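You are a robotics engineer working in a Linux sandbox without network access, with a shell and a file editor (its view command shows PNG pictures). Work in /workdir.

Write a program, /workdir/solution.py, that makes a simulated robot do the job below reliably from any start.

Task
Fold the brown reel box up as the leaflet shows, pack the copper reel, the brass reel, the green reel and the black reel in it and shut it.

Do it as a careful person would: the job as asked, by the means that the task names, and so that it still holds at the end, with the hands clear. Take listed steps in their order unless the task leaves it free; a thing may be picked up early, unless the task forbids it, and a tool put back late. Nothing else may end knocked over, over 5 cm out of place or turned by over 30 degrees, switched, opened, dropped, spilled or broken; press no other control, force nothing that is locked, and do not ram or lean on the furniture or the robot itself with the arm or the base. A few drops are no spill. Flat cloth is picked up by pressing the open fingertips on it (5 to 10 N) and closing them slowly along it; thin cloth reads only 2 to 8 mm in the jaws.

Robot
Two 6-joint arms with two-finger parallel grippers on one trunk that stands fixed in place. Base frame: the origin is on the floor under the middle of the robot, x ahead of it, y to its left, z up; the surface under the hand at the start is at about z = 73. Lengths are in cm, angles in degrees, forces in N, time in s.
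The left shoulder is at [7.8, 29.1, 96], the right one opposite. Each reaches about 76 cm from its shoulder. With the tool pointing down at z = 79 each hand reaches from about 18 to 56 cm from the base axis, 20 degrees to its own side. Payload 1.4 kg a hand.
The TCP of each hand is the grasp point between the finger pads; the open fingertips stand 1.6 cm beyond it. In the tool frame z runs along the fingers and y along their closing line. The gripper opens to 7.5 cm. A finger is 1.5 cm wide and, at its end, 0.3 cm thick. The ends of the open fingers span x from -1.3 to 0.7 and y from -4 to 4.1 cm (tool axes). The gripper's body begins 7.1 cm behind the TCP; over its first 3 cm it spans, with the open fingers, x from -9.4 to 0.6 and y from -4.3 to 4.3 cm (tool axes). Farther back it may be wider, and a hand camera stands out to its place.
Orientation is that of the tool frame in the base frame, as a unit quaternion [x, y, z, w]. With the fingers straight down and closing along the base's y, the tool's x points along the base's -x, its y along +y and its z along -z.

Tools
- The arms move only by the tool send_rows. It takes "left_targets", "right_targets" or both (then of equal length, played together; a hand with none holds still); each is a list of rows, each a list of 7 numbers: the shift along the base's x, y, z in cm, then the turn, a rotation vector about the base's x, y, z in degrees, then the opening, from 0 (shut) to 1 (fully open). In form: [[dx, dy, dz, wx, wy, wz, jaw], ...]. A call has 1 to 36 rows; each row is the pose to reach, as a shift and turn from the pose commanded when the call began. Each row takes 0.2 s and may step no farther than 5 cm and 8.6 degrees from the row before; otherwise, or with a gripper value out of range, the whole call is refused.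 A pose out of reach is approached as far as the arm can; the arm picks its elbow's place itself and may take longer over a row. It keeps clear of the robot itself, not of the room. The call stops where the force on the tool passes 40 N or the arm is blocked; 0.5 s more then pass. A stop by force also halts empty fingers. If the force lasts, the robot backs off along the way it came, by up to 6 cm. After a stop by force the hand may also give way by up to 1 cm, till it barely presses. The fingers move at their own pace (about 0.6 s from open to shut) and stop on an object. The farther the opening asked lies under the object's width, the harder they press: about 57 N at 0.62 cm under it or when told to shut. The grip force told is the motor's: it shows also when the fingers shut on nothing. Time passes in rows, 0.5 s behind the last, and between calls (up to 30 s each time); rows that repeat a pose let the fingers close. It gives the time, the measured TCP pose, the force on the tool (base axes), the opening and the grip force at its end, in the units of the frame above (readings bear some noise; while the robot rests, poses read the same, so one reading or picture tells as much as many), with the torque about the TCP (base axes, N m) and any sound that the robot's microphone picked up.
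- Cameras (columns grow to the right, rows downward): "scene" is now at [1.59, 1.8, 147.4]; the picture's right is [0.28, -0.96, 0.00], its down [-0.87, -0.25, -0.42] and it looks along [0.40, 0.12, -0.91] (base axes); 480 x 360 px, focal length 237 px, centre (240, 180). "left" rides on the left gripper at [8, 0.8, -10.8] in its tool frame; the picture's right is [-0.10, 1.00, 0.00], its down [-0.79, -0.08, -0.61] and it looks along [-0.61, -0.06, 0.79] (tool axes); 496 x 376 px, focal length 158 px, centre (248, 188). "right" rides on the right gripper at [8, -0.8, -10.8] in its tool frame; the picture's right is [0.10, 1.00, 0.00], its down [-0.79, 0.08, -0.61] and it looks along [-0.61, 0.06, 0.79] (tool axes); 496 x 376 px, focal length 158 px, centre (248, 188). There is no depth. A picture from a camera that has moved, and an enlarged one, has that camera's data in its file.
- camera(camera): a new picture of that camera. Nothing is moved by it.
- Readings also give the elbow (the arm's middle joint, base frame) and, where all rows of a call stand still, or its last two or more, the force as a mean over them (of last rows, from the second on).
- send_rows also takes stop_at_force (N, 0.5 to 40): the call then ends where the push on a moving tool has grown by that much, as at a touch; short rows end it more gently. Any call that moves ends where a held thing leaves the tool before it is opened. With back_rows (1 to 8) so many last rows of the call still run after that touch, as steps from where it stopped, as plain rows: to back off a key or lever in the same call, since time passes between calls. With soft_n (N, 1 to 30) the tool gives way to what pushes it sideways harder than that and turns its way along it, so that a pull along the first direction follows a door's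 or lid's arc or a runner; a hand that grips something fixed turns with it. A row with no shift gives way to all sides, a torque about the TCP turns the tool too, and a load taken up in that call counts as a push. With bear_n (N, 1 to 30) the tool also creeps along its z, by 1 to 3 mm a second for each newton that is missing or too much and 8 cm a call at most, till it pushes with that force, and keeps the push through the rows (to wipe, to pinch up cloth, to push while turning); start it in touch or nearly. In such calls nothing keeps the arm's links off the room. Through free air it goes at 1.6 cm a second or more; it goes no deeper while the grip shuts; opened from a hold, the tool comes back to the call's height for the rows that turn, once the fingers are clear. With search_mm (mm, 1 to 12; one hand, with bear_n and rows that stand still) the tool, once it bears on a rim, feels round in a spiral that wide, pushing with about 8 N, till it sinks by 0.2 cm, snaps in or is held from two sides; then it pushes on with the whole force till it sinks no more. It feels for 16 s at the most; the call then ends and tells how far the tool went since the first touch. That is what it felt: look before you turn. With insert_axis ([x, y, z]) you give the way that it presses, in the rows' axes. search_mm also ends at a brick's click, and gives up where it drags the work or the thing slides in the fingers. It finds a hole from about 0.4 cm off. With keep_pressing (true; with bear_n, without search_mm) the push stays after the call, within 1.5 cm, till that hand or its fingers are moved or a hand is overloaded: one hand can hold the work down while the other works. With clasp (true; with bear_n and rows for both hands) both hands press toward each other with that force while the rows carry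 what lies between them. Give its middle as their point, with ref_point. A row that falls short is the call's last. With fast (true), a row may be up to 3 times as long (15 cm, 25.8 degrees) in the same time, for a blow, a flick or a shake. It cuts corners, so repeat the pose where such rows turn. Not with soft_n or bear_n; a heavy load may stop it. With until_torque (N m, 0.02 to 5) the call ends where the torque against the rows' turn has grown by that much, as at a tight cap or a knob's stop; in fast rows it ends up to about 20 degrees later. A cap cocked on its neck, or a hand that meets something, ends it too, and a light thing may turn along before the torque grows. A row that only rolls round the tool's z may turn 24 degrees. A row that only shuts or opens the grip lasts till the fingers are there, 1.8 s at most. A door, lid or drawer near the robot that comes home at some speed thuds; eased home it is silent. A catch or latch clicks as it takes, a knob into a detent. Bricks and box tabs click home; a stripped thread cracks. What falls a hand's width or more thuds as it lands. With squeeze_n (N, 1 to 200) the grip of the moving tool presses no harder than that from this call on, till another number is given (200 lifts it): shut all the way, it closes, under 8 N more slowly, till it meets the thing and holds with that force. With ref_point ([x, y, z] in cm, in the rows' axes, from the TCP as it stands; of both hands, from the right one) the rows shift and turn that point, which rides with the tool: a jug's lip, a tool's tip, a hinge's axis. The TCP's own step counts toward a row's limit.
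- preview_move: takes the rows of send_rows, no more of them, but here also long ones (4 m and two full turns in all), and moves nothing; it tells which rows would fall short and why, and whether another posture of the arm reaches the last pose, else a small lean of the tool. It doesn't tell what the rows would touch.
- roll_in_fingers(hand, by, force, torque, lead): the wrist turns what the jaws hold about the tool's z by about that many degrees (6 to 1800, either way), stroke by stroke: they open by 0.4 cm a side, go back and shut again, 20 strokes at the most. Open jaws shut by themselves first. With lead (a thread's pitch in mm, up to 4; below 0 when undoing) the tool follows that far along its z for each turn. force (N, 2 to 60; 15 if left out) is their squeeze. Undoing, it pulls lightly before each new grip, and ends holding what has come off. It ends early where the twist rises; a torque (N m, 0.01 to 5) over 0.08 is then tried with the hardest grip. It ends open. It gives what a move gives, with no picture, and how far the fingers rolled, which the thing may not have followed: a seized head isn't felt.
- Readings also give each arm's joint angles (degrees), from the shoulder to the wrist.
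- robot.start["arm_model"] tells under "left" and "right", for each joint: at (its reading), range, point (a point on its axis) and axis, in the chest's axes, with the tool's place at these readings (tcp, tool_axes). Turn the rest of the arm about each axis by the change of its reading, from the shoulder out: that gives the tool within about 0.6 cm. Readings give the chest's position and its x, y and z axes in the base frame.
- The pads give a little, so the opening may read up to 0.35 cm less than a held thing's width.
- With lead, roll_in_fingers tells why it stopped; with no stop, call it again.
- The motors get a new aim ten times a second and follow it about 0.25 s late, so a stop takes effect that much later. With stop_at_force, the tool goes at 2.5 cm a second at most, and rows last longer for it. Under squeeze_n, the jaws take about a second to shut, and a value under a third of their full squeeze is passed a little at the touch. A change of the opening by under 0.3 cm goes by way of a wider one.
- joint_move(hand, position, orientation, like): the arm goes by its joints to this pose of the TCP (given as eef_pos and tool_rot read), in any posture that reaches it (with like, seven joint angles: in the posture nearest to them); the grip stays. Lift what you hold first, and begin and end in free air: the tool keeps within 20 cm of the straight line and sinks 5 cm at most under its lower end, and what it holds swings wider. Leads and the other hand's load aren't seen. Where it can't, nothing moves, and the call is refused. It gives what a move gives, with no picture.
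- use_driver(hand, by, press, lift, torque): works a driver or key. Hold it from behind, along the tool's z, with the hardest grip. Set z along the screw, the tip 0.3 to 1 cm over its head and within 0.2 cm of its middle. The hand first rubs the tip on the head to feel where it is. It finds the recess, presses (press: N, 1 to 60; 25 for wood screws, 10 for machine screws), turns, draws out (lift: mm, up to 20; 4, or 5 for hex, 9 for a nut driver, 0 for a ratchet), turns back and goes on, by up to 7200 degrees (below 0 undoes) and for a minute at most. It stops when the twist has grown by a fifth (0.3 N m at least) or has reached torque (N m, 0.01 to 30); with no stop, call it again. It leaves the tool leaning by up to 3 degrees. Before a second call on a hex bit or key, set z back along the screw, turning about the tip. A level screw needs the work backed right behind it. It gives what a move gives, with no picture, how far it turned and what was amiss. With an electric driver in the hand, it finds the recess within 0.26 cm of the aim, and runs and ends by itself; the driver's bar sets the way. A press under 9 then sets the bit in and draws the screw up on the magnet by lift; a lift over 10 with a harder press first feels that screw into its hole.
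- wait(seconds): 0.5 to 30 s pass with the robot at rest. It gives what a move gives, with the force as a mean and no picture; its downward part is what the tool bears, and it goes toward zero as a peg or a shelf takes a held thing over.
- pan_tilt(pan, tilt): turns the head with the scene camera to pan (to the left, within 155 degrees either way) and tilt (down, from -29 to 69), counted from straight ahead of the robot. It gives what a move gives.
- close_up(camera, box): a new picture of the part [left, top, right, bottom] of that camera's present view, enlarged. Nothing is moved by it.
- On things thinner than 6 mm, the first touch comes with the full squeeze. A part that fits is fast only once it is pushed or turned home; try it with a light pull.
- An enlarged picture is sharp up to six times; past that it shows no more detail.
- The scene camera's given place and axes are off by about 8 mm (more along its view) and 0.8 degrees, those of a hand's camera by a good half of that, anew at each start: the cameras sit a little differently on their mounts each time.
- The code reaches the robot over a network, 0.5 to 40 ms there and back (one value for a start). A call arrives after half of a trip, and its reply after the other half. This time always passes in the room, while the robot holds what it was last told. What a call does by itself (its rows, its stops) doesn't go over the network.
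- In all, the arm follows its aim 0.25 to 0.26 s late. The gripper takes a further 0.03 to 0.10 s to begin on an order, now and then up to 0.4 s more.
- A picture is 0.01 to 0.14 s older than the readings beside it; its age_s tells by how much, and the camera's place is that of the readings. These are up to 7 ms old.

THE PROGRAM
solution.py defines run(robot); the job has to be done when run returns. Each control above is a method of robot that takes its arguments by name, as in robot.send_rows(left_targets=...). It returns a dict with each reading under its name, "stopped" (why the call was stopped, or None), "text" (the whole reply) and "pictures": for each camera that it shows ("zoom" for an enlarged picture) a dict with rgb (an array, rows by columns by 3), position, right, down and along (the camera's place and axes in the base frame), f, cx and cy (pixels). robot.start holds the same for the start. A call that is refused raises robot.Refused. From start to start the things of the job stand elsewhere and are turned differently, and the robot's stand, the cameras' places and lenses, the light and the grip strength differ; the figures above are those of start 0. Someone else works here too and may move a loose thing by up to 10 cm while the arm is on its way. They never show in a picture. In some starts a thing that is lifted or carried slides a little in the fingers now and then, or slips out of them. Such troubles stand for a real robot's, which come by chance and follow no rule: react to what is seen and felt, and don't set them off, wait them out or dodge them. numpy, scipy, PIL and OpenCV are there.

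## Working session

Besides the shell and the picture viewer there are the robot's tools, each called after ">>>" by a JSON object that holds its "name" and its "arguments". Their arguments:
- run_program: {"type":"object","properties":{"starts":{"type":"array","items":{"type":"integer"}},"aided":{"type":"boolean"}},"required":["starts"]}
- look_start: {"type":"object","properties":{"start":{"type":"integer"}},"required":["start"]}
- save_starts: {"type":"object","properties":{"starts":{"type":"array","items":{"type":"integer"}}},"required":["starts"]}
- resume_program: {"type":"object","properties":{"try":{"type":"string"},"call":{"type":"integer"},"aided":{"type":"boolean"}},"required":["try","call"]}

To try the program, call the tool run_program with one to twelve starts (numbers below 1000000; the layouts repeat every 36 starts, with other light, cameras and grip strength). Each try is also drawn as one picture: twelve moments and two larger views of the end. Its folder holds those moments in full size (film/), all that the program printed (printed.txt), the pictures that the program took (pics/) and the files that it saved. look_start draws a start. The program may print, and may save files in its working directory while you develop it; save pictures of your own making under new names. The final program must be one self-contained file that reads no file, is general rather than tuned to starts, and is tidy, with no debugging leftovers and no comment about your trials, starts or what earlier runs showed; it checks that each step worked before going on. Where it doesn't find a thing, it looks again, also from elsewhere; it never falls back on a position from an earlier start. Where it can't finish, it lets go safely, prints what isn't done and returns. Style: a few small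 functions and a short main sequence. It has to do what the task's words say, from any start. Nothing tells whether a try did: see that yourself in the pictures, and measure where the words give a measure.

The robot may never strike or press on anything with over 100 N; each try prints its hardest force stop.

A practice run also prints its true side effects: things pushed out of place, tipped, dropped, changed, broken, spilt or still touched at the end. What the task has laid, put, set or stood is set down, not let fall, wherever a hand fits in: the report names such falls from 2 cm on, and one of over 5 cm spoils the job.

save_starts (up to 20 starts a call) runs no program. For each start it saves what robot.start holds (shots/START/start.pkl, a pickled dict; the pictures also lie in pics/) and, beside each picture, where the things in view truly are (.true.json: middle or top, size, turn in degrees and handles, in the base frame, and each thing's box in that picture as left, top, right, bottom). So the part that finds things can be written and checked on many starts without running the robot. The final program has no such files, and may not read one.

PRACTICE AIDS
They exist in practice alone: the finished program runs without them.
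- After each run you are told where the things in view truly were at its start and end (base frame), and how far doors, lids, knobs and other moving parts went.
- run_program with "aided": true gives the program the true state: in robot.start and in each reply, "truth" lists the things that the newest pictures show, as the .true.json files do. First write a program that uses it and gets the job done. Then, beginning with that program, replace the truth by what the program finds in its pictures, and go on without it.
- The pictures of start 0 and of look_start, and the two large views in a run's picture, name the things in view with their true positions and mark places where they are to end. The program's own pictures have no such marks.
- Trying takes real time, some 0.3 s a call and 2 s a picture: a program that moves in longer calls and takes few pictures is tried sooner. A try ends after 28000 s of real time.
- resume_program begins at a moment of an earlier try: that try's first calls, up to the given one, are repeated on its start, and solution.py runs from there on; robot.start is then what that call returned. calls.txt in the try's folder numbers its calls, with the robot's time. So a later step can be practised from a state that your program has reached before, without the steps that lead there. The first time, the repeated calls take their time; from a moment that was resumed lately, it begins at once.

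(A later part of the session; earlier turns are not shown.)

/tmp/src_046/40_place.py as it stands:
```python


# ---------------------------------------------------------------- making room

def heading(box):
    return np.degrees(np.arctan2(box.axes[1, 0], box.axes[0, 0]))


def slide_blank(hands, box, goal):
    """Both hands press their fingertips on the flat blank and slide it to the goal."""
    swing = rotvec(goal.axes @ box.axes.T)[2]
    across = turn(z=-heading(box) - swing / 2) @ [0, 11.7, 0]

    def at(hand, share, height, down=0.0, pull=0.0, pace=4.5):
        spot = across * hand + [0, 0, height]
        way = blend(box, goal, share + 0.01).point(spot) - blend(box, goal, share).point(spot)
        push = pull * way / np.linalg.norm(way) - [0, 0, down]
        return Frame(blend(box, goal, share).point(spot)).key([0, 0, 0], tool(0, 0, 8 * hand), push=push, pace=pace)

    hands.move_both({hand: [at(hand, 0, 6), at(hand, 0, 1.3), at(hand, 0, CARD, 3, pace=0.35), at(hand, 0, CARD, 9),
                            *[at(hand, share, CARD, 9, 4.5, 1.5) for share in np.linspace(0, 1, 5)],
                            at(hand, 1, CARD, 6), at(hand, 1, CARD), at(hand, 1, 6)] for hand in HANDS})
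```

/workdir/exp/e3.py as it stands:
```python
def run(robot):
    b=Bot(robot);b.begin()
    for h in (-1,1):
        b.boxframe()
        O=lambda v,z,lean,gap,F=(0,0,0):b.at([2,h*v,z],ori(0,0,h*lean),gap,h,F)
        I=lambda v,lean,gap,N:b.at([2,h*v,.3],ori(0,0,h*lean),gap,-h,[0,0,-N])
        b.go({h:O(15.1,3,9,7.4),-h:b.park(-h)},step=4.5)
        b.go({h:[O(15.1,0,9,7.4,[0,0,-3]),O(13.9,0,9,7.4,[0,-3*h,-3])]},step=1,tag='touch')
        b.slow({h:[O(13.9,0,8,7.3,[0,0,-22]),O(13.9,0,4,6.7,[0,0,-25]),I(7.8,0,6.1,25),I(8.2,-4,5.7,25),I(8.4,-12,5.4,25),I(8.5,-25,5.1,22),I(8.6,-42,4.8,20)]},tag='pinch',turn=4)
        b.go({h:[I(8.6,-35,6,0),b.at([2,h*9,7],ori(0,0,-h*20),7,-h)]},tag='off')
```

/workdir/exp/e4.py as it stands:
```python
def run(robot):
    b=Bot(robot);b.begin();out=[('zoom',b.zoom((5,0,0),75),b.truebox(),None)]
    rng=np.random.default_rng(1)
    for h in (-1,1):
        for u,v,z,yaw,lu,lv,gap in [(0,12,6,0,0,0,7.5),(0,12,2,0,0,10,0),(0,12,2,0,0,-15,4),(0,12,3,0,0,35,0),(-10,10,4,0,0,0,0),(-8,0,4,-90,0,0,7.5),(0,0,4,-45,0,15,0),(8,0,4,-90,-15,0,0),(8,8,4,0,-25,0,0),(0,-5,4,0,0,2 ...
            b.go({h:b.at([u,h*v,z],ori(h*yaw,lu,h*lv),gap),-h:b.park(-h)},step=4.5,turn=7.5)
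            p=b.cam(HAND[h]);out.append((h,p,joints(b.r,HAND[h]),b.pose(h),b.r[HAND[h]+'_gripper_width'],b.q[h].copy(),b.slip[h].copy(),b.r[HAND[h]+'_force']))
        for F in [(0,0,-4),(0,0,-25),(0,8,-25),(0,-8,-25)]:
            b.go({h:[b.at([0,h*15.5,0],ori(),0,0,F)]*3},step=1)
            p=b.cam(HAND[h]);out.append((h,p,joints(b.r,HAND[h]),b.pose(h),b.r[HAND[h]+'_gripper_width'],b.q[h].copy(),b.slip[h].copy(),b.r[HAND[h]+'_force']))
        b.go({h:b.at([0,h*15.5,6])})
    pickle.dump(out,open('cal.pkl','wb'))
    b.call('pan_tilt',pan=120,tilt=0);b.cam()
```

```bash
cd /workdir && cat src/10_core.py src/20_blank.py
```

```text
"""Folds the reel box from its flat blank, packs the four reels and shuts the lid.

Lengths are in cm, angles in degrees, forces in N. The box frame lies on the table under the middle
of the box's floor: u points to the lid, v to the left, z up. A hand is LEFT (+1) or RIGHT (-1).
"""
import cv2
import numpy as np
from scipy.ndimage import map_coordinates
from scipy.optimize import least_squares
from scipy.spatial import ConvexHull
from scipy.spatial.transform import Rotation

LEFT, RIGHT = 1, -1
HANDS = {LEFT: "left", RIGHT: "right"}
TABLE = 73.0


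class GiveUp(Exception):
    """A step could not be done."""


# ---------------------------------------------------------------- geometry

def sin(angle):
    return np.sin(np.radians(angle))


def cos(angle):
    return np.cos(np.radians(angle))


def turn(x=0.0, y=0.0, z=0.0):
    return cv2.Rodrigues(np.radians([x, y, z], dtype=float))[0]


def rotvec(matrix):
    return Rotation.from_matrix(matrix).as_rotvec(degrees=True)


def tool(yaw=0.0, ahead=0.0, left=0.0):
    """The tool pointing down, turned by yaw, its top leaning ahead and to the left."""
    return turn(-left, ahead) @ turn(z=yaw) @ np.diag([-1.0, 1.0, -1.0])


class Frame:
    """A place and a turn in the robot's base frame."""

    def __init__(self, origin, axes=np.eye(3)):
        self.origin, self.axes = np.array(origin, float), axes

    def __matmul__(self, inner):
        return Frame(self.point(inner.origin), self.axes @ inner.axes)

    def inverse(self):
        return Frame(self.local([0, 0, 0]), self.axes.T)

    def point(self, local):
        return self.origin + np.asarray(local, float) @ self.axes.T

    def local(self, point):
        return (np.asarray(point, float) - self.origin) @ self.axes

    def hinged(self, pivot, rotation):
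        return Frame(self.point(pivot - rotation @ pivot), self.axes @ rotation)

    def key(self, tip, axes=tool(), gap=0.0, finger=0, push=(0, 0, 0), pace=4.5):
        """A waypoint for the tip of one finger (+1 or -1 along the tool's y, 0 for between both).

        push is the force that it exerts there, pace the way per row that leads there.
        """
        axes = self.axes @ axes
        top = -axes[:, 2]
        lean = top[:2] * np.degrees(np.arccos(min(top[2], 1.0))) / max(np.hypot(*top[:2]), 1e-9)
        closing = turn(lean[1], -lean[0]) @ axes[:, 1]
        yaw = np.degrees(np.arctan2(-closing[0], closing[1]))
        return np.r_[self.point(tip), yaw, lean, gap, finger, self.axes @ push, pace]


def on_table(x, y, angle=0.0):
    return Frame([x, y, TABLE], turn(z=angle))


def heading(frame):
    return np.degrees(np.arctan2(frame.axes[1, 0], frame.axes[0, 0]))


def distance(shapes, points):
    """How far points on the table lie outside of all the convex shapes; below 0 inside one."""
    edges = (ConvexHull(np.asarray(shape)[:, :2]).equations for shape in shapes)
    return np.min([(points[..., :2] @ edge[:, :2].T + edge[:, 2]).max(-1) for edge in edges], axis=0)


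def block(xs, ys, zs):
    return [(x, y, z) for x in xs for y in ys for z in zs]


WORLD = on_table(0, 0)
TIP, TURN, GAP, FINGER, PUSH, PACE = slice(0, 3), slice(3, 6), 6, 7, slice(8, 11), 11


# ---------------------------------------------------------------- the arms

JOINTS = [0, 1, 3, 4, 5, 6]
STIFFNESS = np.array([80, 80, 80, 10, 10, 10.0])              # N m per radian
FRICTION_LAG = np.radians([0.36, 0.8, 0.56, 0.4, 0.72, 0.4])
SAG = np.radians([0, 1.2, 1.5, 4, 6, 0])                      # per metre of the hand's lever
HAND_CENTRE = np.array([-4.0, 0.0, -11.0])
HAND_PARTS = [block((-1.3, 0.7), (-4.1, 4.1), [1.6]) + block((-9.4, 0.7), (-6.5, 6.5), (-5.5, -9)),
              block((-8.5, -0.5), (-4, 4), (-9, -24)),
              block((7, 10), (-2, 2), (-9.8, -12.8)) + [(-1, 0, -11)]]
PLATE = np.array(block((-15, 15.7), (-46, 46), (85, 86)))     # the robot's own mounting plate


class Arm:
    """One soft arm: its kinematics, and the command that brings it to a waypoint."""

    def __init__(self, name, start):
        model, chest = start["arm_model"][name], np.array(start["chest position"])
        self.name = name
        self.zero = np.radians(model["at"])[JOINTS]
        self.limits = np.radians(model["range"])[JOINTS].T
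        self.points = np.array(model["point"])[JOINTS] + chest
        self.axes = np.array(model["axis"])[JOINTS]
        self.tcp = Frame(model["tcp"] + chest, turn(*rotvec(np.array(model["tool_axes"]).T)))
        self.offsets = np.zeros(6)
        self.restart(start, start[name + "_gripper_width"])

    def joints(self, reading):
        return np.radians(reading[self.name + "_joint angles"])[JOINTS]

    def restart(self, reading, gap):
        """Takes the measured pose as the commanded one."""
        self.command = Frame(reading[self.name + "_eef_pos"],
                             Rotation.from_quat(reading[self.name + "_tool_rot"]).as_matrix())
        self.q, self.drag = self.joints(reading), np.zeros(6)
        true = self.true_pose(self.q)
        self.key = Frame(true.point([-0.15, 0, 1.6])).key([0, 0, 0], true.axes, gap)

    def chain(self, q):
        """The tool's frame, and the axis and place of each joint."""
        link, axes, points = Frame([0, 0, 0]), [], []
        for axis, point, angle in zip(self.axes, self.points, np.degrees(q - self.zero)):
            axes.append(link.axes @ axis)
            points.append(link.point(point))
            link = link.hinged(point, turn(*axis * angle))
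        return link @ self.tcp, axes, points

    def forward(self, q):
        """The tool's frame and its Jacobian (metres)."""
        pose, axes, points = self.chain(q)
        return pose, np.vstack([np.cross(axes, pose.origin - points).T / 100, np.transpose(axes)])

    def inverse(self, goal, q):
        for _ in range(30):
            pose, jacobian = self.forward(q)
            miss = np.r_[(goal.origin - pose.origin) / 100, np.radians(rotvec(goal.axes @ pose.axes.T))]
            if abs(miss).max() < 1e-4:
                break
            step = np.linalg.solve(jacobian.T @ jacobian + 1e-5 * np.eye(6), jacobian.T @ miss)
            q = np.clip(q + step * min(1, 0.4 / abs(step).max()), *self.limits)
            q[2] = max(q[2], 0.3)
        return q

    def error(self, q):
        """How far the joints truly stand from their readings."""
        pose, jacobian = self.forward(q)
        weight = np.r_[0, 0, -1, np.cross(pose.axes @ HAND_CENTRE, [0, 0, -1]) / 100]
        return self.offsets + SAG * (jacobian.T @ weight)

    def true_pose(self, q):
        return self.forward(q + self.error(q))[0]

    def solids(self, q):
        """Convex shapes round the hand and the forearm."""
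        pose, _, points = self.chain(q + self.error(q))
        cube = block(*[(-4.5, 4.5)] * 3)
        return [*map(pose.point, HAND_PARTS), *(np.r_[points[n] + cube, points[n + 1] + cube] for n in (2, 3))]

    def aim(self, key):
        """The command under which the fingertip reaches the waypoint and pushes as asked."""
        axes = tool(*key[TURN])
        lever = axes @ [-0.15, key[FINGER] * key[GAP] / 2, 1.6]
        q = self.inverse(Frame(key[TIP] - lever, axes), self.q)
        self.drag = np.clip(self.drag + (q - self.q) / np.radians(0.4), -1, 1)
        self.q = q
        torque = self.forward(q)[1].T @ np.r_[key[PUSH], np.cross(lever, key[PUSH]) / 100]
        q = q - self.error(q) + torque / STIFFNESS + FRICTION_LAG * self.drag
        return self.forward(np.clip(q, self.limits[0] + 0.02, self.limits[1] - 0.02))[0]


def rows_between(a, b):
    """How many rows the way from one waypoint to the next takes."""
    way = np.linalg.norm(b[TIP] - a[TIP]) + abs(b[FINGER] * b[GAP] - a[FINGER] * a[GAP]) / 4
    swing = np.linalg.norm(rotvec(tool(*b[TURN]) @ tool(*a[TURN]).T))
    load = np.linalg.norm(b[PUSH] - a[PUSH])
    return int(np.ceil(max(way / b[PACE], max(swing, abs(b[3] - a[3])) / min(7.5, 4 * b[PACE]), load / 6, 1) - 1e-6))


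def pieces(a, b):
    """Into how many rows a step of the command has to be cut."""
    return int(max(np.linalg.norm(b.origin - a.origin) / 4.9, np.linalg.norm(rotvec(b.axes @ a.axes.T)) / 8.5)) + 1


def blend(a, b, share):
    return Frame(a.origin + (b.origin - a.origin) * share, turn(*rotvec(b.axes @ a.axes.T) * share) @ a.axes)


class Hands:
    """Moves both arms through waypoints."""

    def __init__(self, robot):
        self.robot, self.reading = robot, robot.start
        self.arms = {hand: Arm(name, robot.start) for hand, name in HANDS.items()}

    def width(self, hand):
        return self.reading[HANDS[hand] + "_gripper_width"]

    def tip(self, hand):
        """Where the fingertip of the hand's last waypoint has got to."""
        arm = self.arms[hand]
        return arm.true_pose(arm.joints(self.reading)).point([-0.15, arm.key[FINGER] * self.width(hand) / 2, 1.6])

    def commands(self, paths):
        """Row by row, the commanded pose and opening of each hand."""
        arms = {hand: self.arms[hand] for hand in paths}
        last = {hand: arm.command for hand, arm in arms.items()}
        for index in range(max(map(len, paths.values()))):
            goals = {hand: path[min(index, len(path) - 1)] for hand, path in paths.items()}
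            count = max(rows_between(arms[hand].key, goals[hand]) for hand in arms)
            for share in np.arange(1, count + 1) / count:
                keys = {hand: arm.key + (goals[hand] - arm.key) * share for hand, arm in arms.items()}
                aims = {hand: arm.aim(keys[hand]) for hand, arm in arms.items()}
                cuts = max(pieces(last[hand], aims[hand]) for hand in arms)
                for cut in range(1, cuts + 1):
                    yield {hand: (blend(last[hand], aims[hand], cut / cuts), keys[hand][GAP]) for hand in arms}
                last = aims
            for hand, arm in arms.items():
                arm.key = goals[hand]

    def move_both(self, paths, **options):
        """Plays the waypoints of one or both hands together. Tells whether they got through."""
        steps = list(self.commands(paths))
        for first in range(0, len(steps), 36):
            part, targets = steps[first:first + 36], {}
            for hand in paths:
                begin = self.arms[hand].command
                targets[HANDS[hand] + "_targets"] = [
                    np.r_[pose.origin - begin.origin, rotvec(pose.axes @ begin.axes.T), np.clip(gap / 7.5, 0, 1)].tolist()
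                    for pose, gap in (step[hand] for step in part)]
                self.arms[hand].command = part[-1][hand][0]
            self.reading = self.robot.send_rows(**targets, **options)
            if self.reading["stopped"] or "out of reach" in self.reading["text"]:
                for hand in paths:
                    self.arms[hand].restart(self.reading, min(self.width(hand), part[0][hand][1]))
                for hand in HANDS:
                    self.anchor(hand)
                return False
        return True

    def move(self, hand, *path, **options):
        return self.move_both({hand: path}, **options)

    def anchor(self, hand):
        """Sets the commanded pose anew, as stops and releases shift it unseen."""
        arm = self.arms[hand]
        try:
            self.reading = self.robot.joint_move(
                hand=arm.name, position=arm.command.origin.tolist(), like=self.reading[arm.name + "_joint angles"],
                orientation=Rotation.from_matrix(arm.command.axes).as_quat().tolist())
        except self.robot.Refused:
            pass

    def wait(self, seconds):
        self.reading = self.robot.wait(seconds=seconds)

    def eased(self, hand, gap=None, back=0.0, rise=0.0):
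        """The hand's last waypoint without its push, drawn back along the fingers and raised."""
        key = self.arms[hand].key.copy()
        key[TIP] += np.array([0, 0, rise]) - back * tool(*key[TURN])[:, 2]
        key[PUSH], key[PACE] = 0, 3
        key[GAP] = key[GAP] if gap is None else gap
        return key


def parked(hand, gap=7.5):
    return WORLD.key([30, 30 * hand, 17], gap=gap)


# ---------------------------------------------------------------- the blank

CARD = 0.3
SIDE, EAR, WALL = 9.15, 6.32, 5.1
FRONT, TOP, INNER, FRONT_EDGE = -6.67, -11.78, -12.45, -17.3
BACK, LID, FLAP, FLAP_EDGE, WING = 6.64, 11.76, 24.05, 28.45, 8.7


def strip(near, far, half, far_half=None):
    return [(near, -half), (near, half), (far, far_half or half), (far, -(far_half or half))]


def make_panels():
    """Each panel's parent, a point on its crease, the crease's axis and its outline in the flat blank."""
    panels = {"floor": (None, (0, 0), (0, 0), strip(FRONT, BACK, SIDE)),
              "front": ("floor", (FRONT, 0), (0, 1), strip(FRONT, TOP, 9.2)),
              "top": ("front", (TOP, 0), (0, 1), strip(TOP, INNER, 8.8)),
              "inner": ("top", (INNER, 0), (0, 1), strip(INNER, FRONT_EDGE, 8.8, 8.5)),
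              "back": ("floor", (BACK, 0), (0, -1), strip(BACK, LID, SIDE)),
              "lid": ("back", (LID, 0), (0, -1), strip(LID, FLAP, WING)),
              "flap": ("lid", (FLAP, 0), (0, -1), strip(FLAP, FLAP_EDGE, 8.2, 7))}
    side = np.array([(-EAR, SIDE), (EAR, SIDE), (EAR, SIDE + WALL), (-EAR, SIDE + WALL)])
    ear = np.array([(EAR, 9.5), (EAR, 14), (10.3, 14), (12.25, 12.97), (12.25, 9.5)])
    wing = np.array([(23.5, WING), (12.45, WING), (12.65, 9.6), (13.15, 10.3), (13.95, 11.05), (15.5, 12.1),
                     (17.3, 12.97), (21.8, 12.97)])
    for hand in HANDS:
        panels["side", hand] = ("floor", (0, SIDE * hand), (hand, 0), side * [1, hand])
        panels["wing", hand] = ("lid", (LID, WING * hand), (hand, 0), wing * [1, hand])
        for end in (-1, 1):
            panels["ear", hand, end] = (("side", hand), (EAR * end, 0), (0, -end), ear * [end, hand])
    return panels


PANELS = make_panels()


def panel_frame(box, name, folds):
    """The frame that carries the flat blank's coordinates along with a panel."""
    parent, pivot, axis, _ = PANELS[name]
    if parent is None:
        return box
    return panel_frame(box, parent, folds).hinged(np.r_[pivot, CARD / 2], turn(*np.multiply(axis, folds.get(name, 0))))


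def box_solids(box, folds):
    return [panel_frame(box, name, folds).point([(*corner, z) for corner in outline for z in (0, CARD)])
            for name, (*_, outline) in PANELS.items()]
```

```bash
cd /workdir && cat src/30_eyes.py src/40_place.py
```

```text
# ---------------------------------------------------------------- seeing

def grid(xs, ys, step):
    return np.stack(np.meshgrid(np.arange(*xs, step), np.arange(*ys, step), indexing="ij"), -1)


def given_camera(picture):
    return Frame(picture["position"], turn(*rotvec(np.array([picture[axis] for axis in ("right", "down", "along")]).T)))


class View:
    """A picture, read as if it were thrown on the table from its camera's place."""

    def __init__(self, picture, camera, solids=()):
        self.camera, self.focal, self.centre = camera, picture["f"], np.array([picture["cx"], picture["cy"]])
        self.rgb = cv2.GaussianBlur(np.asarray(picture["rgb"], np.float32), (0, 0), 0.6)
        self.hiding = [self.shadow(solid) for solid in solids]

    def shadow(self, points):
        rays = points - self.camera.origin
        return self.camera.origin[:2] + rays[:, :2] * (TABLE - self.camera.origin[2]) / rays[:, 2:]

    def pixels(self, spots, height=0.0):
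        local = self.camera.local(np.insert(spots, 2, TABLE + height, axis=-1))
        return self.centre + self.focal * local[..., :2] / np.maximum(local[..., 2:], 1e-3)

    def colours(self, spots, height=0.0):
        """The colours at spots on a level, NaN outside of the picture."""
        where = np.moveaxis(self.pixels(spots, height)[..., ::-1] - 0.5, -1, 0)
        return np.stack([map_coordinates(self.rgb[..., n], where, order=1, cval=np.nan) for n in range(3)], -1)

    def warmth(self, spots):
        """High on card, low on the table and on the robot."""
        red, _, blue = np.moveaxis(self.colours(spots), -1, 0)
        return (red - blue) / (red + blue + 20)

    def shows(self, spots):
        inside = np.isfinite(self.warmth(spots))
        return inside & (distance(self.hiding, spots) > 0.3) if self.hiding else inside

    def rim(self, solids):
        """The visible outline of the solids: its points as mixtures of their corners, and its normals."""
        shadows = [self.shadow(solid) for solid in solids]
        corners, first, mix, normals = np.vstack(shadows), 0, [], []
        for shadow in shadows:
            hull = ConvexHull(shadow)
            for (a, b), edge in zip(hull.simplices + first, hull.equations):
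                count = int(np.linalg.norm(corners[a] - corners[b]) / 0.5)
                rows = np.zeros((count, len(corners)))
                rows[:, a] = (np.arange(count) + 0.5) / max(count, 1)
                rows[:, b] = 1 - rows[:, a]
                mix.append(rows)
                normals += [edge[:2]] * count
            first += len(shadow)
        mix, normals = np.vstack(mix), np.array(normals)
        spots = mix @ corners
        free = (distance(shadows, spots + 0.1 * normals) > 0.05) & (distance(shadows, spots + 0.6 * normals) > 0.1)
        free &= self.shows(spots)
        return mix[free], normals[free]

    def edges(self, spots, steps, reach):
        """After how many steps outward from each spot the card ends, and whether it does."""
        offsets = np.arange(-reach - 1.5, reach + 1.6, 0.5)
        warmth = self.warmth(spots[:, None] + steps[:, None] * offsets[:, None])
        drop, offsets = np.nan_to_num(warmth[:, :-6] - warmth[:, 6:]), offsets[3:-3]
        best, most = drop.argmax(1)[:, None], drop.max(1, keepdims=True)
        weights = np.maximum(drop - most / 2, 0) * (abs(np.arange(len(offsets)) - best) < 6) + 1e-9
        return weights @ offsets / weights.sum(1), most[:, 0] > 0.07

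    def fit(self, solids, spread, reach):
        """Finds the numbers, each near 0 by about its spread, with which solids(numbers) fills the card's outline.

        Gives them with their covariance and the share of the outline that then matches.
        """
        numbers = np.zeros(len(spread))
        for reach in np.geomspace(reach, 3, 7).round():
            mix, normals = self.rim(solids(numbers))
            spots = mix @ self.shadow(np.vstack(solids(numbers)))
            scale = np.linalg.norm(self.pixels(spots + 0.1 * normals) - self.pixels(spots), axis=1)[:, None] * 10
            misses, found = self.edges(spots, normals / scale, reach)
            slopes = np.array([((mix @ self.shadow(np.vstack(solids(numbers + nudge))) - spots) * normals * scale).sum(1) * 10
                               for nudge in np.eye(len(spread)) / 10]).T
            step = np.zeros(len(spread))
            for width in reach / np.array([1, 2, 3, 4, 4]):
                weighted = slopes.T * found / (width ** 2 + (misses - slopes @ step) ** 2) / 2
                covariance = np.linalg.inv(weighted @ slopes + np.diag(np.power(spread, -2.0)))
                step = covariance @ (weighted @ misses - numbers / np.square(spread))
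            numbers = numbers + step
        return numbers, covariance, np.sum(found & (abs(misses - slopes @ step) < 1.5)) / max(len(found), 60)

    def search(self, box, folds, angles):
        """Roughly where on the table the box's shape is to be seen."""
        spots, patch = grid((10, 85), (-50, 50), 0.5), grid((-32, 32.1), (-32, 32.1), 0.5)
        warmth = self.warmth(spots)
        card = np.where(self.shows(spots), np.clip((warmth - np.nanpercentile(warmth, 20) - 0.13) * 20, -1, 1), 0)
        best = []
        for angle in heading(box) + np.array(angles):
            turned = on_table(*box.origin[:2], angle)
            off = distance([self.shadow(solid) for solid in box_solids(turned, folds)], patch + box.origin[:2])
            inside, around = off < 0, (off > 0) & (off < 3)
            score = cv2.filter2D(card, -1, inside / inside.sum() - around / around.sum(), borderType=cv2.BORDER_CONSTANT)
            best.append((score.max(), *spots.reshape(-1, 2)[score.argmax()], angle))
        return on_table(*max(best)[1:])


SURVEY = np.array(block((16, 76), (-50, 44), [TABLE]))


class Eyes:
    """Knows where the cameras truly are, where the box stands and how far its panels are folded."""

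    def __init__(self, hands):
        self.hands, self.robot = hands, hands.robot
        self.mounts = {camera: Frame([0, 0, 0]) for camera in ("scene", *HANDS)}
        self.box, self.folds = on_table(40, 0), {}
        self.robot.pan_tilt(pan=0, tilt=65)
        picture = self.robot.camera(camera="scene")["pictures"]["scene"]
        self.whole = View(picture, given_camera(picture))

    def place(self, camera, reply):
        """Where the scene camera or that of a hand truly was at a reply."""
        if camera == "scene":
            return given_camera(reply["pictures"]["zoom"]) @ self.mounts[camera]
        arm = self.hands.arms[camera]
        q, given = arm.joints(reply), given_camera(reply["pictures"][arm.name])
        return arm.true_pose(q) @ arm.forward(q)[0].inverse() @ given @ self.mounts[camera]

    def zoom(self, points):
        pixels = self.whole.pixels(self.whole.shadow(points))
        middle, size = (pixels.min(0) + pixels.max(0)) / 2, 2 * self.whole.centre
        half = size * min(((np.ptp(pixels, axis=0) + 20) / size).max(), 1) / 2
        middle = np.clip(middle, half, size - half)
        return self.robot.close_up(camera="scene", box=np.r_[middle - half, middle + half].round().astype(int).tolist())

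    def view(self, camera, reply):
        if camera != "scene":
            return View(reply["pictures"][HANDS[camera]], self.place(camera, reply))
        arms = [solid for arm in self.hands.arms.values() for solid in arm.solids(arm.joints(self.hands.reading))]
        return View(reply["pictures"]["zoom"], self.place(camera, reply), [PLATE, *arms])

    def scene(self, points=SURVEY):
        return self.view("scene", self.zoom(points))

    def from_hand(self, hand):
        return self.view(hand, self.robot.camera(camera=HANDS[hand]))


def sight(eyes, camera, reply):
    """Where a camera stands to the flat blank, and the weight of that sighting. None if it does not show the blank."""
    view = eyes.view(camera, reply)

    def blank(error):
        return view.camera @ Frame(view.camera.origin + error[:3], turn(*error[3:]) @ view.camera.axes).inverse() @ eyes.box

    error, covariance, share = view.fit(lambda error: box_solids(blank(error), {}), [1.5] * 3 + [4] * 3, 30)
    play = np.diag(np.square([0.17] * 3 + [0.4] * 3)) * (camera != "scene")
    if share > 0.4:
        return camera, reply, blank(error).inverse() @ view.camera, np.linalg.inv(np.linalg.cholesky(covariance + play))


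def adjust(eyes, sightings):
    """Sets the joints' offsets, the cameras' mounts and the blank's place so that all sightings agree."""
    def misses(numbers):
        for camera, mount in zip(eyes.mounts, numbers[:18].reshape(3, 6)):
            eyes.mounts[camera] = Frame(mount[:3], turn(*mount[3:]))
        for arm, offsets in zip(eyes.hands.arms.values(), numbers[18:30].reshape(2, 6)):
            arm.offsets = np.radians(offsets)
        eyes.box = on_table(*guess + numbers[30:])
        rows = [numbers / spread]
        for camera, reply, relative, weight in sightings:
            seen, believed = eyes.box @ relative, eyes.place(camera, reply)
            rows.append(weight @ np.r_[seen.origin - believed.origin, rotvec(seen.axes @ believed.axes.T)])
        return np.concatenate(rows)

    guess = np.r_[eyes.box.origin[:2], heading(eyes.box)]
    spread = np.r_[0.7, 0.7, 1.2, [0.7] * 3, [0.4, 0.4, 0.6, 0.45, 0.45, 0.45] * 2, [0.9, 0.9, 0.9, 1.5, 1.8, 1.8] * 2, 20, 20, 40]
    misses(least_squares(misses, np.zeros(33), loss="soft_l1", f_scale=2.5, max_nfev=8).x)


# ---------------------------------------------------------------- making room

def slide_blank(hands, box, goal):
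    """Both hands press their fingertips on the flat blank and slide it to the goal."""
    swing = rotvec(goal.axes @ box.axes.T)[2]
    across = turn(z=-heading(box) - swing / 2) @ [0, 11.7, 0]

    def at(hand, share, height, down=0.0, pull=0.0, pace=4.5):
        spot = across * hand + [0, 0, height]
        way = blend(box, goal, share + 0.01).point(spot) - blend(box, goal, share).point(spot)
        push = pull * way / np.linalg.norm(way) - [0, 0, down]
        return Frame(blend(box, goal, share).point(spot)).key([0, 0, 0], tool(0, 0, 8 * hand), push=push, pace=pace)

    hands.move_both({hand: [at(hand, 0, 6), at(hand, 0, 1.3), at(hand, 0, CARD, 3, pace=0.35), at(hand, 0, CARD, 9),
                            *[at(hand, share, CARD, 9, 4.5, 1.5) for share in np.linspace(0, 1, 5)],
                            at(hand, 1, CARD, 6), at(hand, 1, CARD), at(hand, 1, 6)] for hand in HANDS})
```

```bash
cd /workdir && cat src/50_fold.py
```

```text
# ---------------------------------------------------------------- folding

def pin_floor(box, hand):
    """Waypoints that set the shut fingertips on the box's floor and hold it down."""
    u, v, axes = -2.5, 3.5 * hand, tool(0, 0, 25 * hand)
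    return [box.key([u, v, 8], axes), box.key([u, v, 1.3], axes),
            box.key([u, v, CARD], axes, push=(0, 0, -3), pace=0.35), box.key([u, v, CARD], axes, push=(0, -2 * hand, -14))]


def start_side(hands, box, hand):
    """Lifts a side off the table: one fingertip stands on the floor, the other pad takes the edge up."""
    def standing(height, lean, gap, force, pace=1):
        return box.key([-1, 11.3 * hand, height], tool(0, 0, lean * hand), gap, 0, (0, 0, -force), pace)

    def rocking(lean, gap, force):
        return box.key([-1, 8.35 * hand, CARD], tool(0, 0, lean * hand), gap, -hand, (0, 0, -force), 1)

    hands.move_both({-hand: [parked(-hand)], hand: [
        standing(8, 3, 7.4, 0, 4.5), standing(1.2, 3, 7.4, 0, 4.5), standing(0.15, 3.5, 7.4, 3, 0.35),
        standing(0.15, 3.5, 7.4, 18), standing(0.15, 3.5, 6.9, 18), standing(0.15, 3.2, 6.4, 19),
        standing(0.15, 2.6, 6, 20), standing(0.15, 2, 5.6, 20), standing(0.15, 2, 5.6, 20)]}, squeeze_n=15)
    hands.move(hand, rocking(-3, 5.2, 20), rocking(-12, 4.8, 20), rocking(-24, 4.3, 19))
    hands.move(hand, rocking(-14, 4.3, 2))
    hands.move(hand, rocking(-12, 7, 0), standing(4, 0, 7.4, 0, 3), squeeze_n=200)
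    hands.anchor(hand)


def raise_side(hands, box, hand):
    """Slips the shut fingers under the lifted side and folds it well past upright."""
    def at(out, height, inward=0.0, up=0.0, pace=1.2):
        return box.key([-1, (SIDE + out) * hand, height], tool(0, -5, 12 * hand), push=(0, -inward * hand, up), pace=pace)

    def arc(angle, force, radius=3.9):
        return at(radius * cos(angle) + 0.5 * sin(angle), 0.15 + radius * sin(angle), force * sin(angle), force * cos(angle))

    hands.move_both({hand: [at(6.5, 4, pace=4), at(6.5, 1.2, pace=4), at(6.5, 0.25)], -hand: pin_floor(box, -hand)}, squeeze_n=200)
    hands.move(hand, at(5.2, 0.25, 3), at(4.9, 0.6, 7), at(4.2, 1.8, 6, 2), arc(60, 4), arc(90, 4), arc(115, 4),
               arc(140, 5), arc(150, 10, 4.3))
    hands.wait(5)
    hands.move(hand, arc(140, 3), arc(100, 0), at(3, 5, pace=3))


def fold_ear(hands, box, hand, end):
    """Grips the ear at the front (-1) or back (+1) end of a side and rolls it well past square."""
    most, dwell = (153, 5) if end > 0 else (142, 1.5)

    def at(angle, gap, height=2.8, lean=2):
        bearing = -hand * (angle if end > 0 else 180 - angle)
        axes = turn(z=np.clip(bearing, -most, most)) @ tool(0, -33 * (end < 0))
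        side = Frame(box.point([EAR * end, SIDE * hand, 0.15]), box.axes @ turn(x=-lean * hand))
        return side.key([3.4 * cos(bearing), 3.4 * sin(bearing), height], axes, gap, pace=3)

    hands.move(hand, at(-10, 5, 7), at(-10, 5), at(5 - 5 * end, 2), *[at(15 - 15 * end, 0)] * 2)
    hands.move(hand, *[at(angle, 0) for angle in np.linspace(45, most, 5)])
    hands.wait(dwell)
    hands.move(hand, at(most - 5, 1), at(130, 1.6), at(108, 2.5, 4), at(95, 3, 7))


def tipped(box, angle):
    return box.hinged(np.array([BACK, 0, 0.15]), turn(y=angle))


def on_side(box, tip=0, gap=0, height=2.4, down=0, back=0, lean=8):
    """The left hand's grip on the left side of the tray, which is tipped back by so much."""
    side = tipped(box, tip).hinged(np.array([0, SIDE, 0.15]), turn(x=-lean))
    return side.key([3.2, SIDE, height], tool(0, -22), gap, push=(-back, 0, -down) @ side.axes, pace=3)


def at_front(box, u, height, ahead=0.0, up=0.0, gap=0.0, lean=-10, tip=0, pace=1.5):
    """The tip of the right hand's farther finger at the front wall."""
    return tipped(box, tip).key([u, -2.5, height], turn(y=-tip) @ tool(90, lean, -28), gap, -1, (ahead, 0, up), pace)


def tip_tray(hands, box):
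    """The left hand grips the left side and tips the tray back, so that the front comes off the table."""
    hands.move_both({LEFT: [on_side(box, 0, 4, 8), on_side(box, 0, 4), *[on_side(box)] * 3],
                     RIGHT: [box.key([-9, -20, 16], tool(90, 0, -20))]})
    hands.move(LEFT, *[on_side(box, tip, down=3) for tip in (10, 25, 45)])


def lift_front(hands, box):
    """The right hand gets behind the front wall and keeps it up while the tray comes down again."""
    def behind(angle, tip):
        return at_front(box, FRONT - 8.8 * cos(angle) - 0.5, 0.15 + 8.8 * sin(angle), 2.5 * sin(angle), 2.5 * cos(angle), tip=tip)

    hands.move(RIGHT, box.key([-12.5, -12, 20], tool(90, -10, -20)), at_front(box, -13, 20, pace=4), at_front(box, -12.5, 15, pace=3))
    hands.move_both({LEFT: [*[on_side(box, tip, down=5, back=2) for tip in (45, 45, 30, 15, 0)],
                            on_side(box, -1.5, down=11, back=1.5, lean=0)],
                     RIGHT: [behind(15, 45), behind(35, 45), behind(55, 30), behind(70, 15), behind(82, 0)]})


def roll_front(hands, box):
    """The right hand strokes the inner wall over the ears and down."""
    at = lambda *a, **k: at_front(box, *a, **k)
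    hands.move(RIGHT, at(-5.7, 8, 7, -2), at(-4.3, 7, 8, -5, 2), at(-3.3, 5.5, 6, -9, 5), at(-3.6, 4, 2, -11, 4.5, -5),
               at(-4.4, 2.2, 0, -9, 3.5, 0), at(-5.3, 1.7, 0, -7, 2, 0), *[at(-6.3, 1.5, 0, -3, 0, 0)] * 3)
    hands.move(LEFT, on_side(box, lean=0))
    let_go(hands, LEFT, 2.5, 6)


def behind_lid(box, hand, angle, v, ahead=0.0, up=0.0, pace=2.0):
    """The shut fingertips on the outside of the lid, which has come so far round from the table."""
    folds = {"back": min(angle, 90), "lid": max(angle - 90, 0)}
    tip = box.local(panel_frame(box, "lid", folds).point([19.5, v * hand, -0.4]))
    return box.key(tip, tool(0, 0, 54 * hand), push=(ahead, -hand * max(up, 0) / 2, up), pace=pace)


def raise_back(hands, box, hand, edge):
    """The fingers get under the lid's edge and lift it till the back wall stands."""
    v = edge - 2.5
    hands.move(hand, behind_lid(box, hand, 40, edge + 4, pace=4), behind_lid(box, hand, 7, edge + 2, pace=4),
               behind_lid(box, hand, 7, v),
               *[behind_lid(box, hand, angle, v, -3 * sin(angle), 3 * cos(angle)) for angle in (20, 40, 60, 80, 105, 128)])
    hands.wait(2)
    hands.move(hand, behind_lid(box, hand, 90, v, pace=3), behind_lid(box, hand, 52, v, pace=3),
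               behind_lid(box, hand, 52, edge + 3, pace=3))


def on_front(box, hand, height=1.5, gap=0.0, down=0.0):
    return box.key([-6.3, 2.5 * hand, height], tool(-90 * hand, 0, 28 * hand), gap, push=(0, 0, -down))


def hold_front(hands, box, hand):
    hands.move(hand, on_front(box, hand, 9, 5), on_front(box, hand, gap=5), on_front(box, hand, gap=2), *[on_front(box, hand)] * 2)


def carry(hands, box, hand, x):
    """The hand that holds the front wall slides the box nearer or farther."""
    hands.move(hand, on_front(Frame([x, *box.origin[1:]]), hand, down=2))


def from_behind(box, u, height, ahead=0.0, down=0.0, pace=2.0):
    """Both tips of the open left hand, which leans back over the lid."""
    return box.key([u, 0, height], tool(180, 48), 7.4, push=(-ahead, 0, -down), pace=pace)


def before_front(box, u, height, ahead=0.0, down=0.0, gap=0.0, lean=45, finger=1, pace=3.0):
    """The tip of the right hand's outer (-1) or inner (+1) finger at the front of the box."""
    return box.key([u, 0, height], tool(-90, -lean), gap, finger, (ahead, 0, -down), pace)


def turn_box(hands, box, goal):
    """The left hand takes the front wall and slides the box round to the goal."""
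    def at(place, height=2.0, gap=0.0, down=0.0):
        return place.key([-6.3, 1, height], tool(-90), gap, push=(0, 0, -down))

    hands.move(LEFT, at(box, 9, 5), at(box, gap=5), at(box, gap=2), *[at(box)] * 2)
    hands.move(LEFT, *[at(blend(box, goal, share), down=2) for share in np.linspace(0, 1, 5)], at(goal))
    let_go(hands, LEFT, 3.5, 7)


def lower_lid(hands, box):
    """The right hand stands against the front wall; the left one brings the lid over."""
    at = lambda *a, **k: from_behind(box, *a, **k)
    hands.move(LEFT, box.key([2, 0, 19], tool(-120, 10), 7.4), box.key([20, 0, 20], tool(180, 35), 7.4))
    hands.move_both({RIGHT: [before_front(box, -8.5, 9), before_front(box, -8.5, 3.5), before_front(box, -6.9, 3.5)],
                     LEFT: [at(23, 17, pace=4), at(22, 11, pace=4)]})
    hands.move(LEFT, at(15.5, 13.2, 1.5), at(8, 14.5, 2), at(3.3, 12, 2.5, 1.2, 1.5), at(1.7, 9, 1.5, 3.2, 1.2))


def tuck_flap(hands, box):
    """One right fingertip takes over the lid, the other one folds the flap behind the front wall; the left hand backs the box."""
    def at(u, *way, **how):
        return before_front(box, u + deeper, *way, **how)

    deeper = 0.0
    hands.move(RIGHT, at(-11, 4.5), at(-10, 14.5, lean=35), at(-2, 14.5, gap=5, lean=10), at(-2, 10.6, 0, 2, 5, 5, pace=1))
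    hands.move(LEFT, *[from_behind(box, *spot, pace=3) for spot in ((3, 9.3), (8.7, 7), (8.7, 3.8), (7.5, 3.8))])
    hands.move_both({RIGHT: [at(-1.9, 10.8, 4, 2.5, 3.5, 38, pace=1)], LEFT: [from_behind(box, 7.5, 3.8, 1.5)]})
    for span in (9.3, 8.8, 8.3):
        deeper += box.local(hands.tip(LEFT))[0] - box.local(hands.tip(RIGHT))[0] - span
        hands.move(RIGHT, at(-1.9, 10.8, 4, 2.5, 3.5, 38, pace=0.5), at(-2.5, 8.2, 4.5, 3, 3.5, 39, pace=0.5))
        if box.local(hands.tip(RIGHT))[2] < 8.8:
            break
        hands.move(RIGHT, at(-1.9, 10.8, 4, 2.5, 3.5, 38, pace=1))
    deeper /= 2
    hands.move_both({RIGHT: [at(-3.3, 7.1, 0, 4, 4.2, 15, pace=1.5), at(-3.4, 5.2, 0, 8, 4.7, 2, pace=1)], LEFT: [from_behind(box, 7.5, 3.8)]})
    hands.wait(6)


def let_go(hands, hand, gap, back, ahead=0.0):
    """Opens the jaws and draws the hand back along its fingers."""
    opened, away = hands.eased(hand, gap), hands.eased(hand, gap, back)
    opened[FINGER] = away[FINGER] = ahead
    hands.move(hand, opened, opened, away)
    hands.anchor(hand)


def at_crease(box, hand, name, folds):
    """Gives waypoints on the flap or a wing, by how far the lid is still raised and the panel folded."""
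    hinge, outward, slant = ([FLAP, 4 * hand, 0.15], 0, 42) if name == "flap" else ([18.4, WING * hand, 0.15], 90, 30)

    def at(raised, fold, gap, roll=None, radius=3.0, finger=0, force=0.0, down=0.0, pace=3.0):
        lid = panel_frame(box, "lid", {part: folds[part] * raised for part in ("back", "lid")})
        frame = Frame(lid.point(hinge), lid.axes @ turn(z=outward * hand))
        axes = turn(y=90 - (fold if roll is None else roll)) @ tool(-90 * hand, 0, slant * hand)
        push = (-force * sin(fold), 0, force * cos(fold) - down)
        return frame.key([radius * cos(fold), 0, radius * sin(fold)], axes, gap, finger * hand, push, pace)

    return at


def grip_panel(hands, hand, at):
    hands.move(hand, at(1, 22, 6, 42, 7, pace=4.5), at(1, -15, 6, 38), at(1, 5, 2.5, 38), *[at(1, 38, 0)] * 2)


def fold_flap(hands, box, folds):
    """Rolls the flap only just past square: its spring has to hold the lid shut."""
    at = at_crease(box, LEFT, "flap", folds)
    grip_panel(hands, LEFT, at)
    hands.move(LEFT, at(0.6, 70, 0), at(0.25, 90, 0, down=1), at(0, 103, 0, down=2), at(0.15, 85, 0), at(0.3, 70, 3, 80),
               at(0.3, 75, 5, 85, 10, pace=4))


def fold_wing(hands, box, hand, folds):
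    """Grips a wing, lays the lid on the table, rolls the wing over and presses it flat."""
    def pressing(fold, gap, roll, force):
        return at(0, fold, gap, roll, 3.1, 1, force)

    at = at_crease(box, hand, "wing", folds)
    grip_panel(hands, hand, at)
    hands.move(hand, at(0.6, 70, 0), at(0.25, 100, 0, down=1), at(0, 122, 0, down=2))
    hands.move(hand, pressing(130, 1, 114, 7), pressing(155, 2.5, 105, 8), pressing(168, 3, 96, 12))
    hands.wait(1)
    hands.move(hand, pressing(155, 4, 95, 3), pressing(115, 6, 95, 1), at(0, 110, 6, 100, 14, 1, pace=4))


def press_front(hands, box):
    def at(height, down=0.0, pace=4.5):
        return box.key([-6.2, 6.5, height], tool(-25, 10, 25), push=(0, 0, -down), pace=pace)

    hands.move(RIGHT, *[on_front(box, RIGHT)] * 3, squeeze_n=10)
    hands.move(LEFT, at(9), at(6.6), at(5.5, 3, 0.4), at(5.4, 15))
    hands.move(LEFT, at(5.4, 27))
    hands.move(RIGHT, *[on_front(box, RIGHT)] * 2, squeeze_n=200)
    hands.move(LEFT, at(5.5), at(9))
```

```bash
cd /workdir && cat dev/harness.py dev/e4.py dev/e3.py tools/mk2.py
```

```text
# ======== development harness (not part of the final program)
import sys,pickle,re,os
np.set_printoptions(precision=2,suppress=True,linewidth=200)
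SH={'right side':'RS','left side':'LS','right front ear':'RF','left front ear':'LF','right back ear':'RB','left back ear':'LB','front wall':'FW','wall top':'WT','inner wall':'IW','back wall':'BW','lid':'LID','lid flap':'FL','right lid wing':'RW','left lid wing':'LW'}
LOG=None if 'LOCAL' in globals() else open('log.txt','w')
def log(*a):
    if not globals().get('QUIET'): print(*a,file=LOG,flush=True)
class Spy:
    def __init__(s,robot):
        s.robot=robot;s.start=robot.start;s.Refused=robot.Refused;s.T={};s.seen={};s.n=0;s.split=0;s.strict=0;s.hands=None;s.last=None;s.take(s.start)
    def take(s,r):
        for t in r.get('truth',[]): s.T[t['name']]=t
    def ang(s,k): return s.T['brown reel box '+{v:n for n,v in SH.items()}[k]]['now']
    def box(s):
        b=s.T['brown reel box'];return Frame([*b['centre'][:2],TABLE],turn(z=b['yaw']+90))
    def __getattr__(s,name):
        def call(**kw):
            f=sys._getframe(1)
            while f.f_code.co_name in('move','move_both','wait','<dictcomp>','<listcomp>'): f=f.f_back
            tag=f.f_code.co_name;T=[k for k in kw if k.endswith('_targets')]
            if not(s.split and name=='send_rows'): return s.one(name,kw,tag,True)
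            n=len(kw[T[0]])
            for a in range(0,n,s.split):
                part={k:[[*np.subtract(r[:3],b[:3]).tolist(),*rotvec(turn(*r[3:6])@turn(*b[3:6]).T).tolist(),r[6]] for b in[kw[k][a-1] if a else [0]*6] for r in kw[k][a:a+s.split]] for k in T}
                r=s.one(name,{**kw,**part},f'{tag}.{a+s.split}',a+s.split>=n)
                if r['stopped']: break
            return r
        return call
    def one(s,name,kw,tag,end):
        try: r=getattr(s.robot,name)(**kw)
        except s.Refused as e: log('   REFUSED',name,tag,e);raise
        s.n+=1;s.take(r)
        if name not in('send_rows','wait'): return r
        t=f"#{s.n} {tag}{'(w)'*(name=='wait')} t={r['time_s']:.0f}"
        if 'brown reel box' in s.T:
            b=s.T['brown reel box'];now=np.r_[b['centre'],b['yaw']+90,b['tilt']]-[0,0,73.1,0,0]
            if s.last is None or (abs(now-s.last)>[.25,.25,.25,1.5,1.5]).any(): s.last=now;t+=' box(%.1f,%.1f,%.1f;%.0f/%.0f)'%tuple(now)
        for k,v in SH.items():
            a=s.T.get('brown reel box '+k,{}).get('now',0)
            if abs(a-s.seen.get(v,0))>1.4: s.seen[v]=a;t+=f' {v}={a:.0f}'
        for h,n in HANDS.items():
            if n+'_targets' in kw and s.hands:
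                A=s.hands.arms[h];w=r[n+'_gripper_width'];e=A.true_pose(A.joints(r)).point([-.15,A.key[FINGER]*w/2,1.6])-A.key[TIP]
                t+=f" |{n[0]}"+(' e%.1f,%.1f,%.1f'%tuple(e) if end and abs(e).max()>.35 else '')+f" F{np.linalg.norm(r[n+'_force']):.0f} w{w:.2f}"+(f"/{r[n+'_finger_force']:.0f}" if 1<r[n+'_finger_force'] and w>.1 else '')
        t+=''.join(' >>'+l.replace('approached as far as the arm can','').replace('(the readings are from after the stop); the commanded pose is now the measured one','')[:150] for l in r['text'].split('\n') if not l.startswith(('left_','right_','chest','head','time_s','stops so far','left joints allow','right joints allow')))
        if BAD: t+=' !!'+BAD[-1];BAD.clear()
        log(t.replace('-0.0','0').replace('0.','.').replace('-.','-.') if 0 else t,s.robot.note(f'{s.n} {tag}') if 'LOCAL' in globals() else '')
        if s.strict and r['stopped']: raise GiveUp('stop')
        return r
    def stage(s,name,*state):
        h=s.hands;h.robot=None;rd=h.reading;h.reading=None
        dump=lambda o:('@',type(o).__name__,dump(vars(o))) if type(o).__name__ in CLASSES else {k:dump(v) for k,v in o.items()} if isinstance(o,dict) else [dump(v) for v in o] if isinstance(o,list) else o
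        if 'LOCAL' not in globals():
            with open('data.pkl','ab') as f: pickle.dump(dict(name=name,n=s.n,state=pickle.dumps((s.n,dump([h,*state]))).hex()),f)
        h.robot=s;h.reading=rd;log(f'== {name} (call {s.n})',' '.join(f'{k}={s.ang(k):.0f}' for k in s.seen))
    def load(s):
        def undo(o):
            if isinstance(o,tuple) and len(o)==3 and isinstance(o[0],str) and o[0]=='@': x=object.__new__(globals()[o[1]]);vars(x).update(undo(o[2]));return x
            return {k:undo(v) for k,v in o.items()} if isinstance(o,dict) else [undo(v) for v in o] if isinstance(o,list) else o
        s.n,st=pickle.loads(bytes.fromhex(STATE));st=undo(st);s.hands=st[0];s.hands.robot=s;s.hands.reading=s.start;return st
CLASSES=('Hands','Arm','Frame','Eyes','Box')
BAD=[];_aim=Arm.aim
def aim(s,key):
    r=_aim(s,key);p=s.forward(s.q)[0];d=np.linalg.norm(p.point([-.15,key[FINGER]*key[GAP]/2,1.6])-key[TIP])
    if d>.3 or (s.q<s.limits[0]+.04).any() or (s.q>s.limits[1]-.04).any() or s.q[2]<.5: BAD.append(f'ik {s.name} {np.degrees(s.q).round().astype(int).tolist()} {d:.1f}')
    return r
Arm.aim=aim
OFFS0={-1:np.radians([.11,.07,-.79,.38,2.38,2.38]),1:np.radians([-.88,-.05,-.86,1.11,-.38,-1.])}
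def zoom(spy,P,w=45):
    p=spy.camera(camera='scene')['pictures']['scene'] if not hasattr(zoom,'p') else zoom.p;zoom.p=p
    d=P-p['position'];c=np.array([p['cx'],p['cy']])+p['f']*np.array([d@p['right'],d@p['down']])/(d@p['along']);w=w*p['f']/np.linalg.norm(d);h=w*.75
    return spy.close_up(camera='scene',box=[int(c[0]-w/2),int(c[1]-h/2),int(c[0]+w/2),int(c[1]+h/2)])['pictures']['zoom']
POSES=[(33,15,12,5,-10,5),(42,13,10,-10,12,42),(36,18,6,-85,-28,0),(45,16,6,-128,-28,28),(40,18,11,-130,14,5)]
def run(robot):
    spy=Spy(robot);H=spy.hands=Hands(spy);out=dict(start=robot.start,shots=[])
    H.move_both({h:[WORLD.key([28,50*h,19],gap=7.5)] for h in HANDS})
    if 'LOCAL' not in globals():
        E=Eyes(H);out.update(survey=E.zoom(SURVEY),parked=H.reading,whole=(E.whole.focal,),T=dict(spy.T))
        E.box=E.view('scene',out['survey']).search(E.box,{},range(0,360,8));out['near']=E.zoom(np.vstack(box_solids(E.box,{})))
    for x,y,z,yaw,ah,le in POSES:
        H.move_both({h:[WORLD.key([x,y*h,z],tool(yaw*h,ah,le*h),7.5)]*2 for h in HANDS})
        for h in HANDS: out['shots'].append((h,spy.camera(camera=HANDS[h])))
    out['T2']=dict(spy.T)
    if 'LOCAL' not in globals(): pickle.dump(out,open('cal.pkl','wb'))
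def run(robot):
  try:
    spy=Spy(robot);H,=spy.load();spy.strict=1;look=lambda n:(zoom(spy,spy.box().point([2,0,3]),40),spy.stage(n));spy.camera(camera='scene')
    b=spy.box();lower_lid(H,b);look('low');spy.split=5;tuck_flap(H,b);spy.split=0;look('down')
    H.move_both({h:[H.eased(h),H.eased(h,back=12)] for h in HANDS});look('shut');H.wait(10);H.wait(20)
  except GiveUp: zoom(spy,spy.box().point([8,0,3]),58)
# usage: mk2.py eN [run stage]  -> solution.py = src/* + harness + dev/eN.py (state of that stage embedded)
import sys,glob,pickle
def source(): return ''.join(open(f).read() for f in sorted(glob.glob('/workdir/src/*.py')))
def load(run):
    f=open(glob.glob(f'/workdir/runs/{run if "_" in run else "%03d_*"%int(run)}')[0]+'/data.pkl','rb');D=[]
    while True:
        try: D.append(pickle.load(f))
        except EOFError: return D
if __name__=='__main__':
    st=''
    if len(sys.argv)>2: d=[d for d in load(sys.argv[2]) if d['name']==sys.argv[3]][-1];st=d['state'];print('resume at call',d['n'])
    open('/workdir/solution.py','w').write(source()+(open('/workdir/dev/harness.py').read()+open('/workdir/dev/lid.py').read()+f'STATE={st!r}\n'+open(f'/workdir/dev/{sys.argv[1]}.py').read() if len(sys.argv)>1 else ''))
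```

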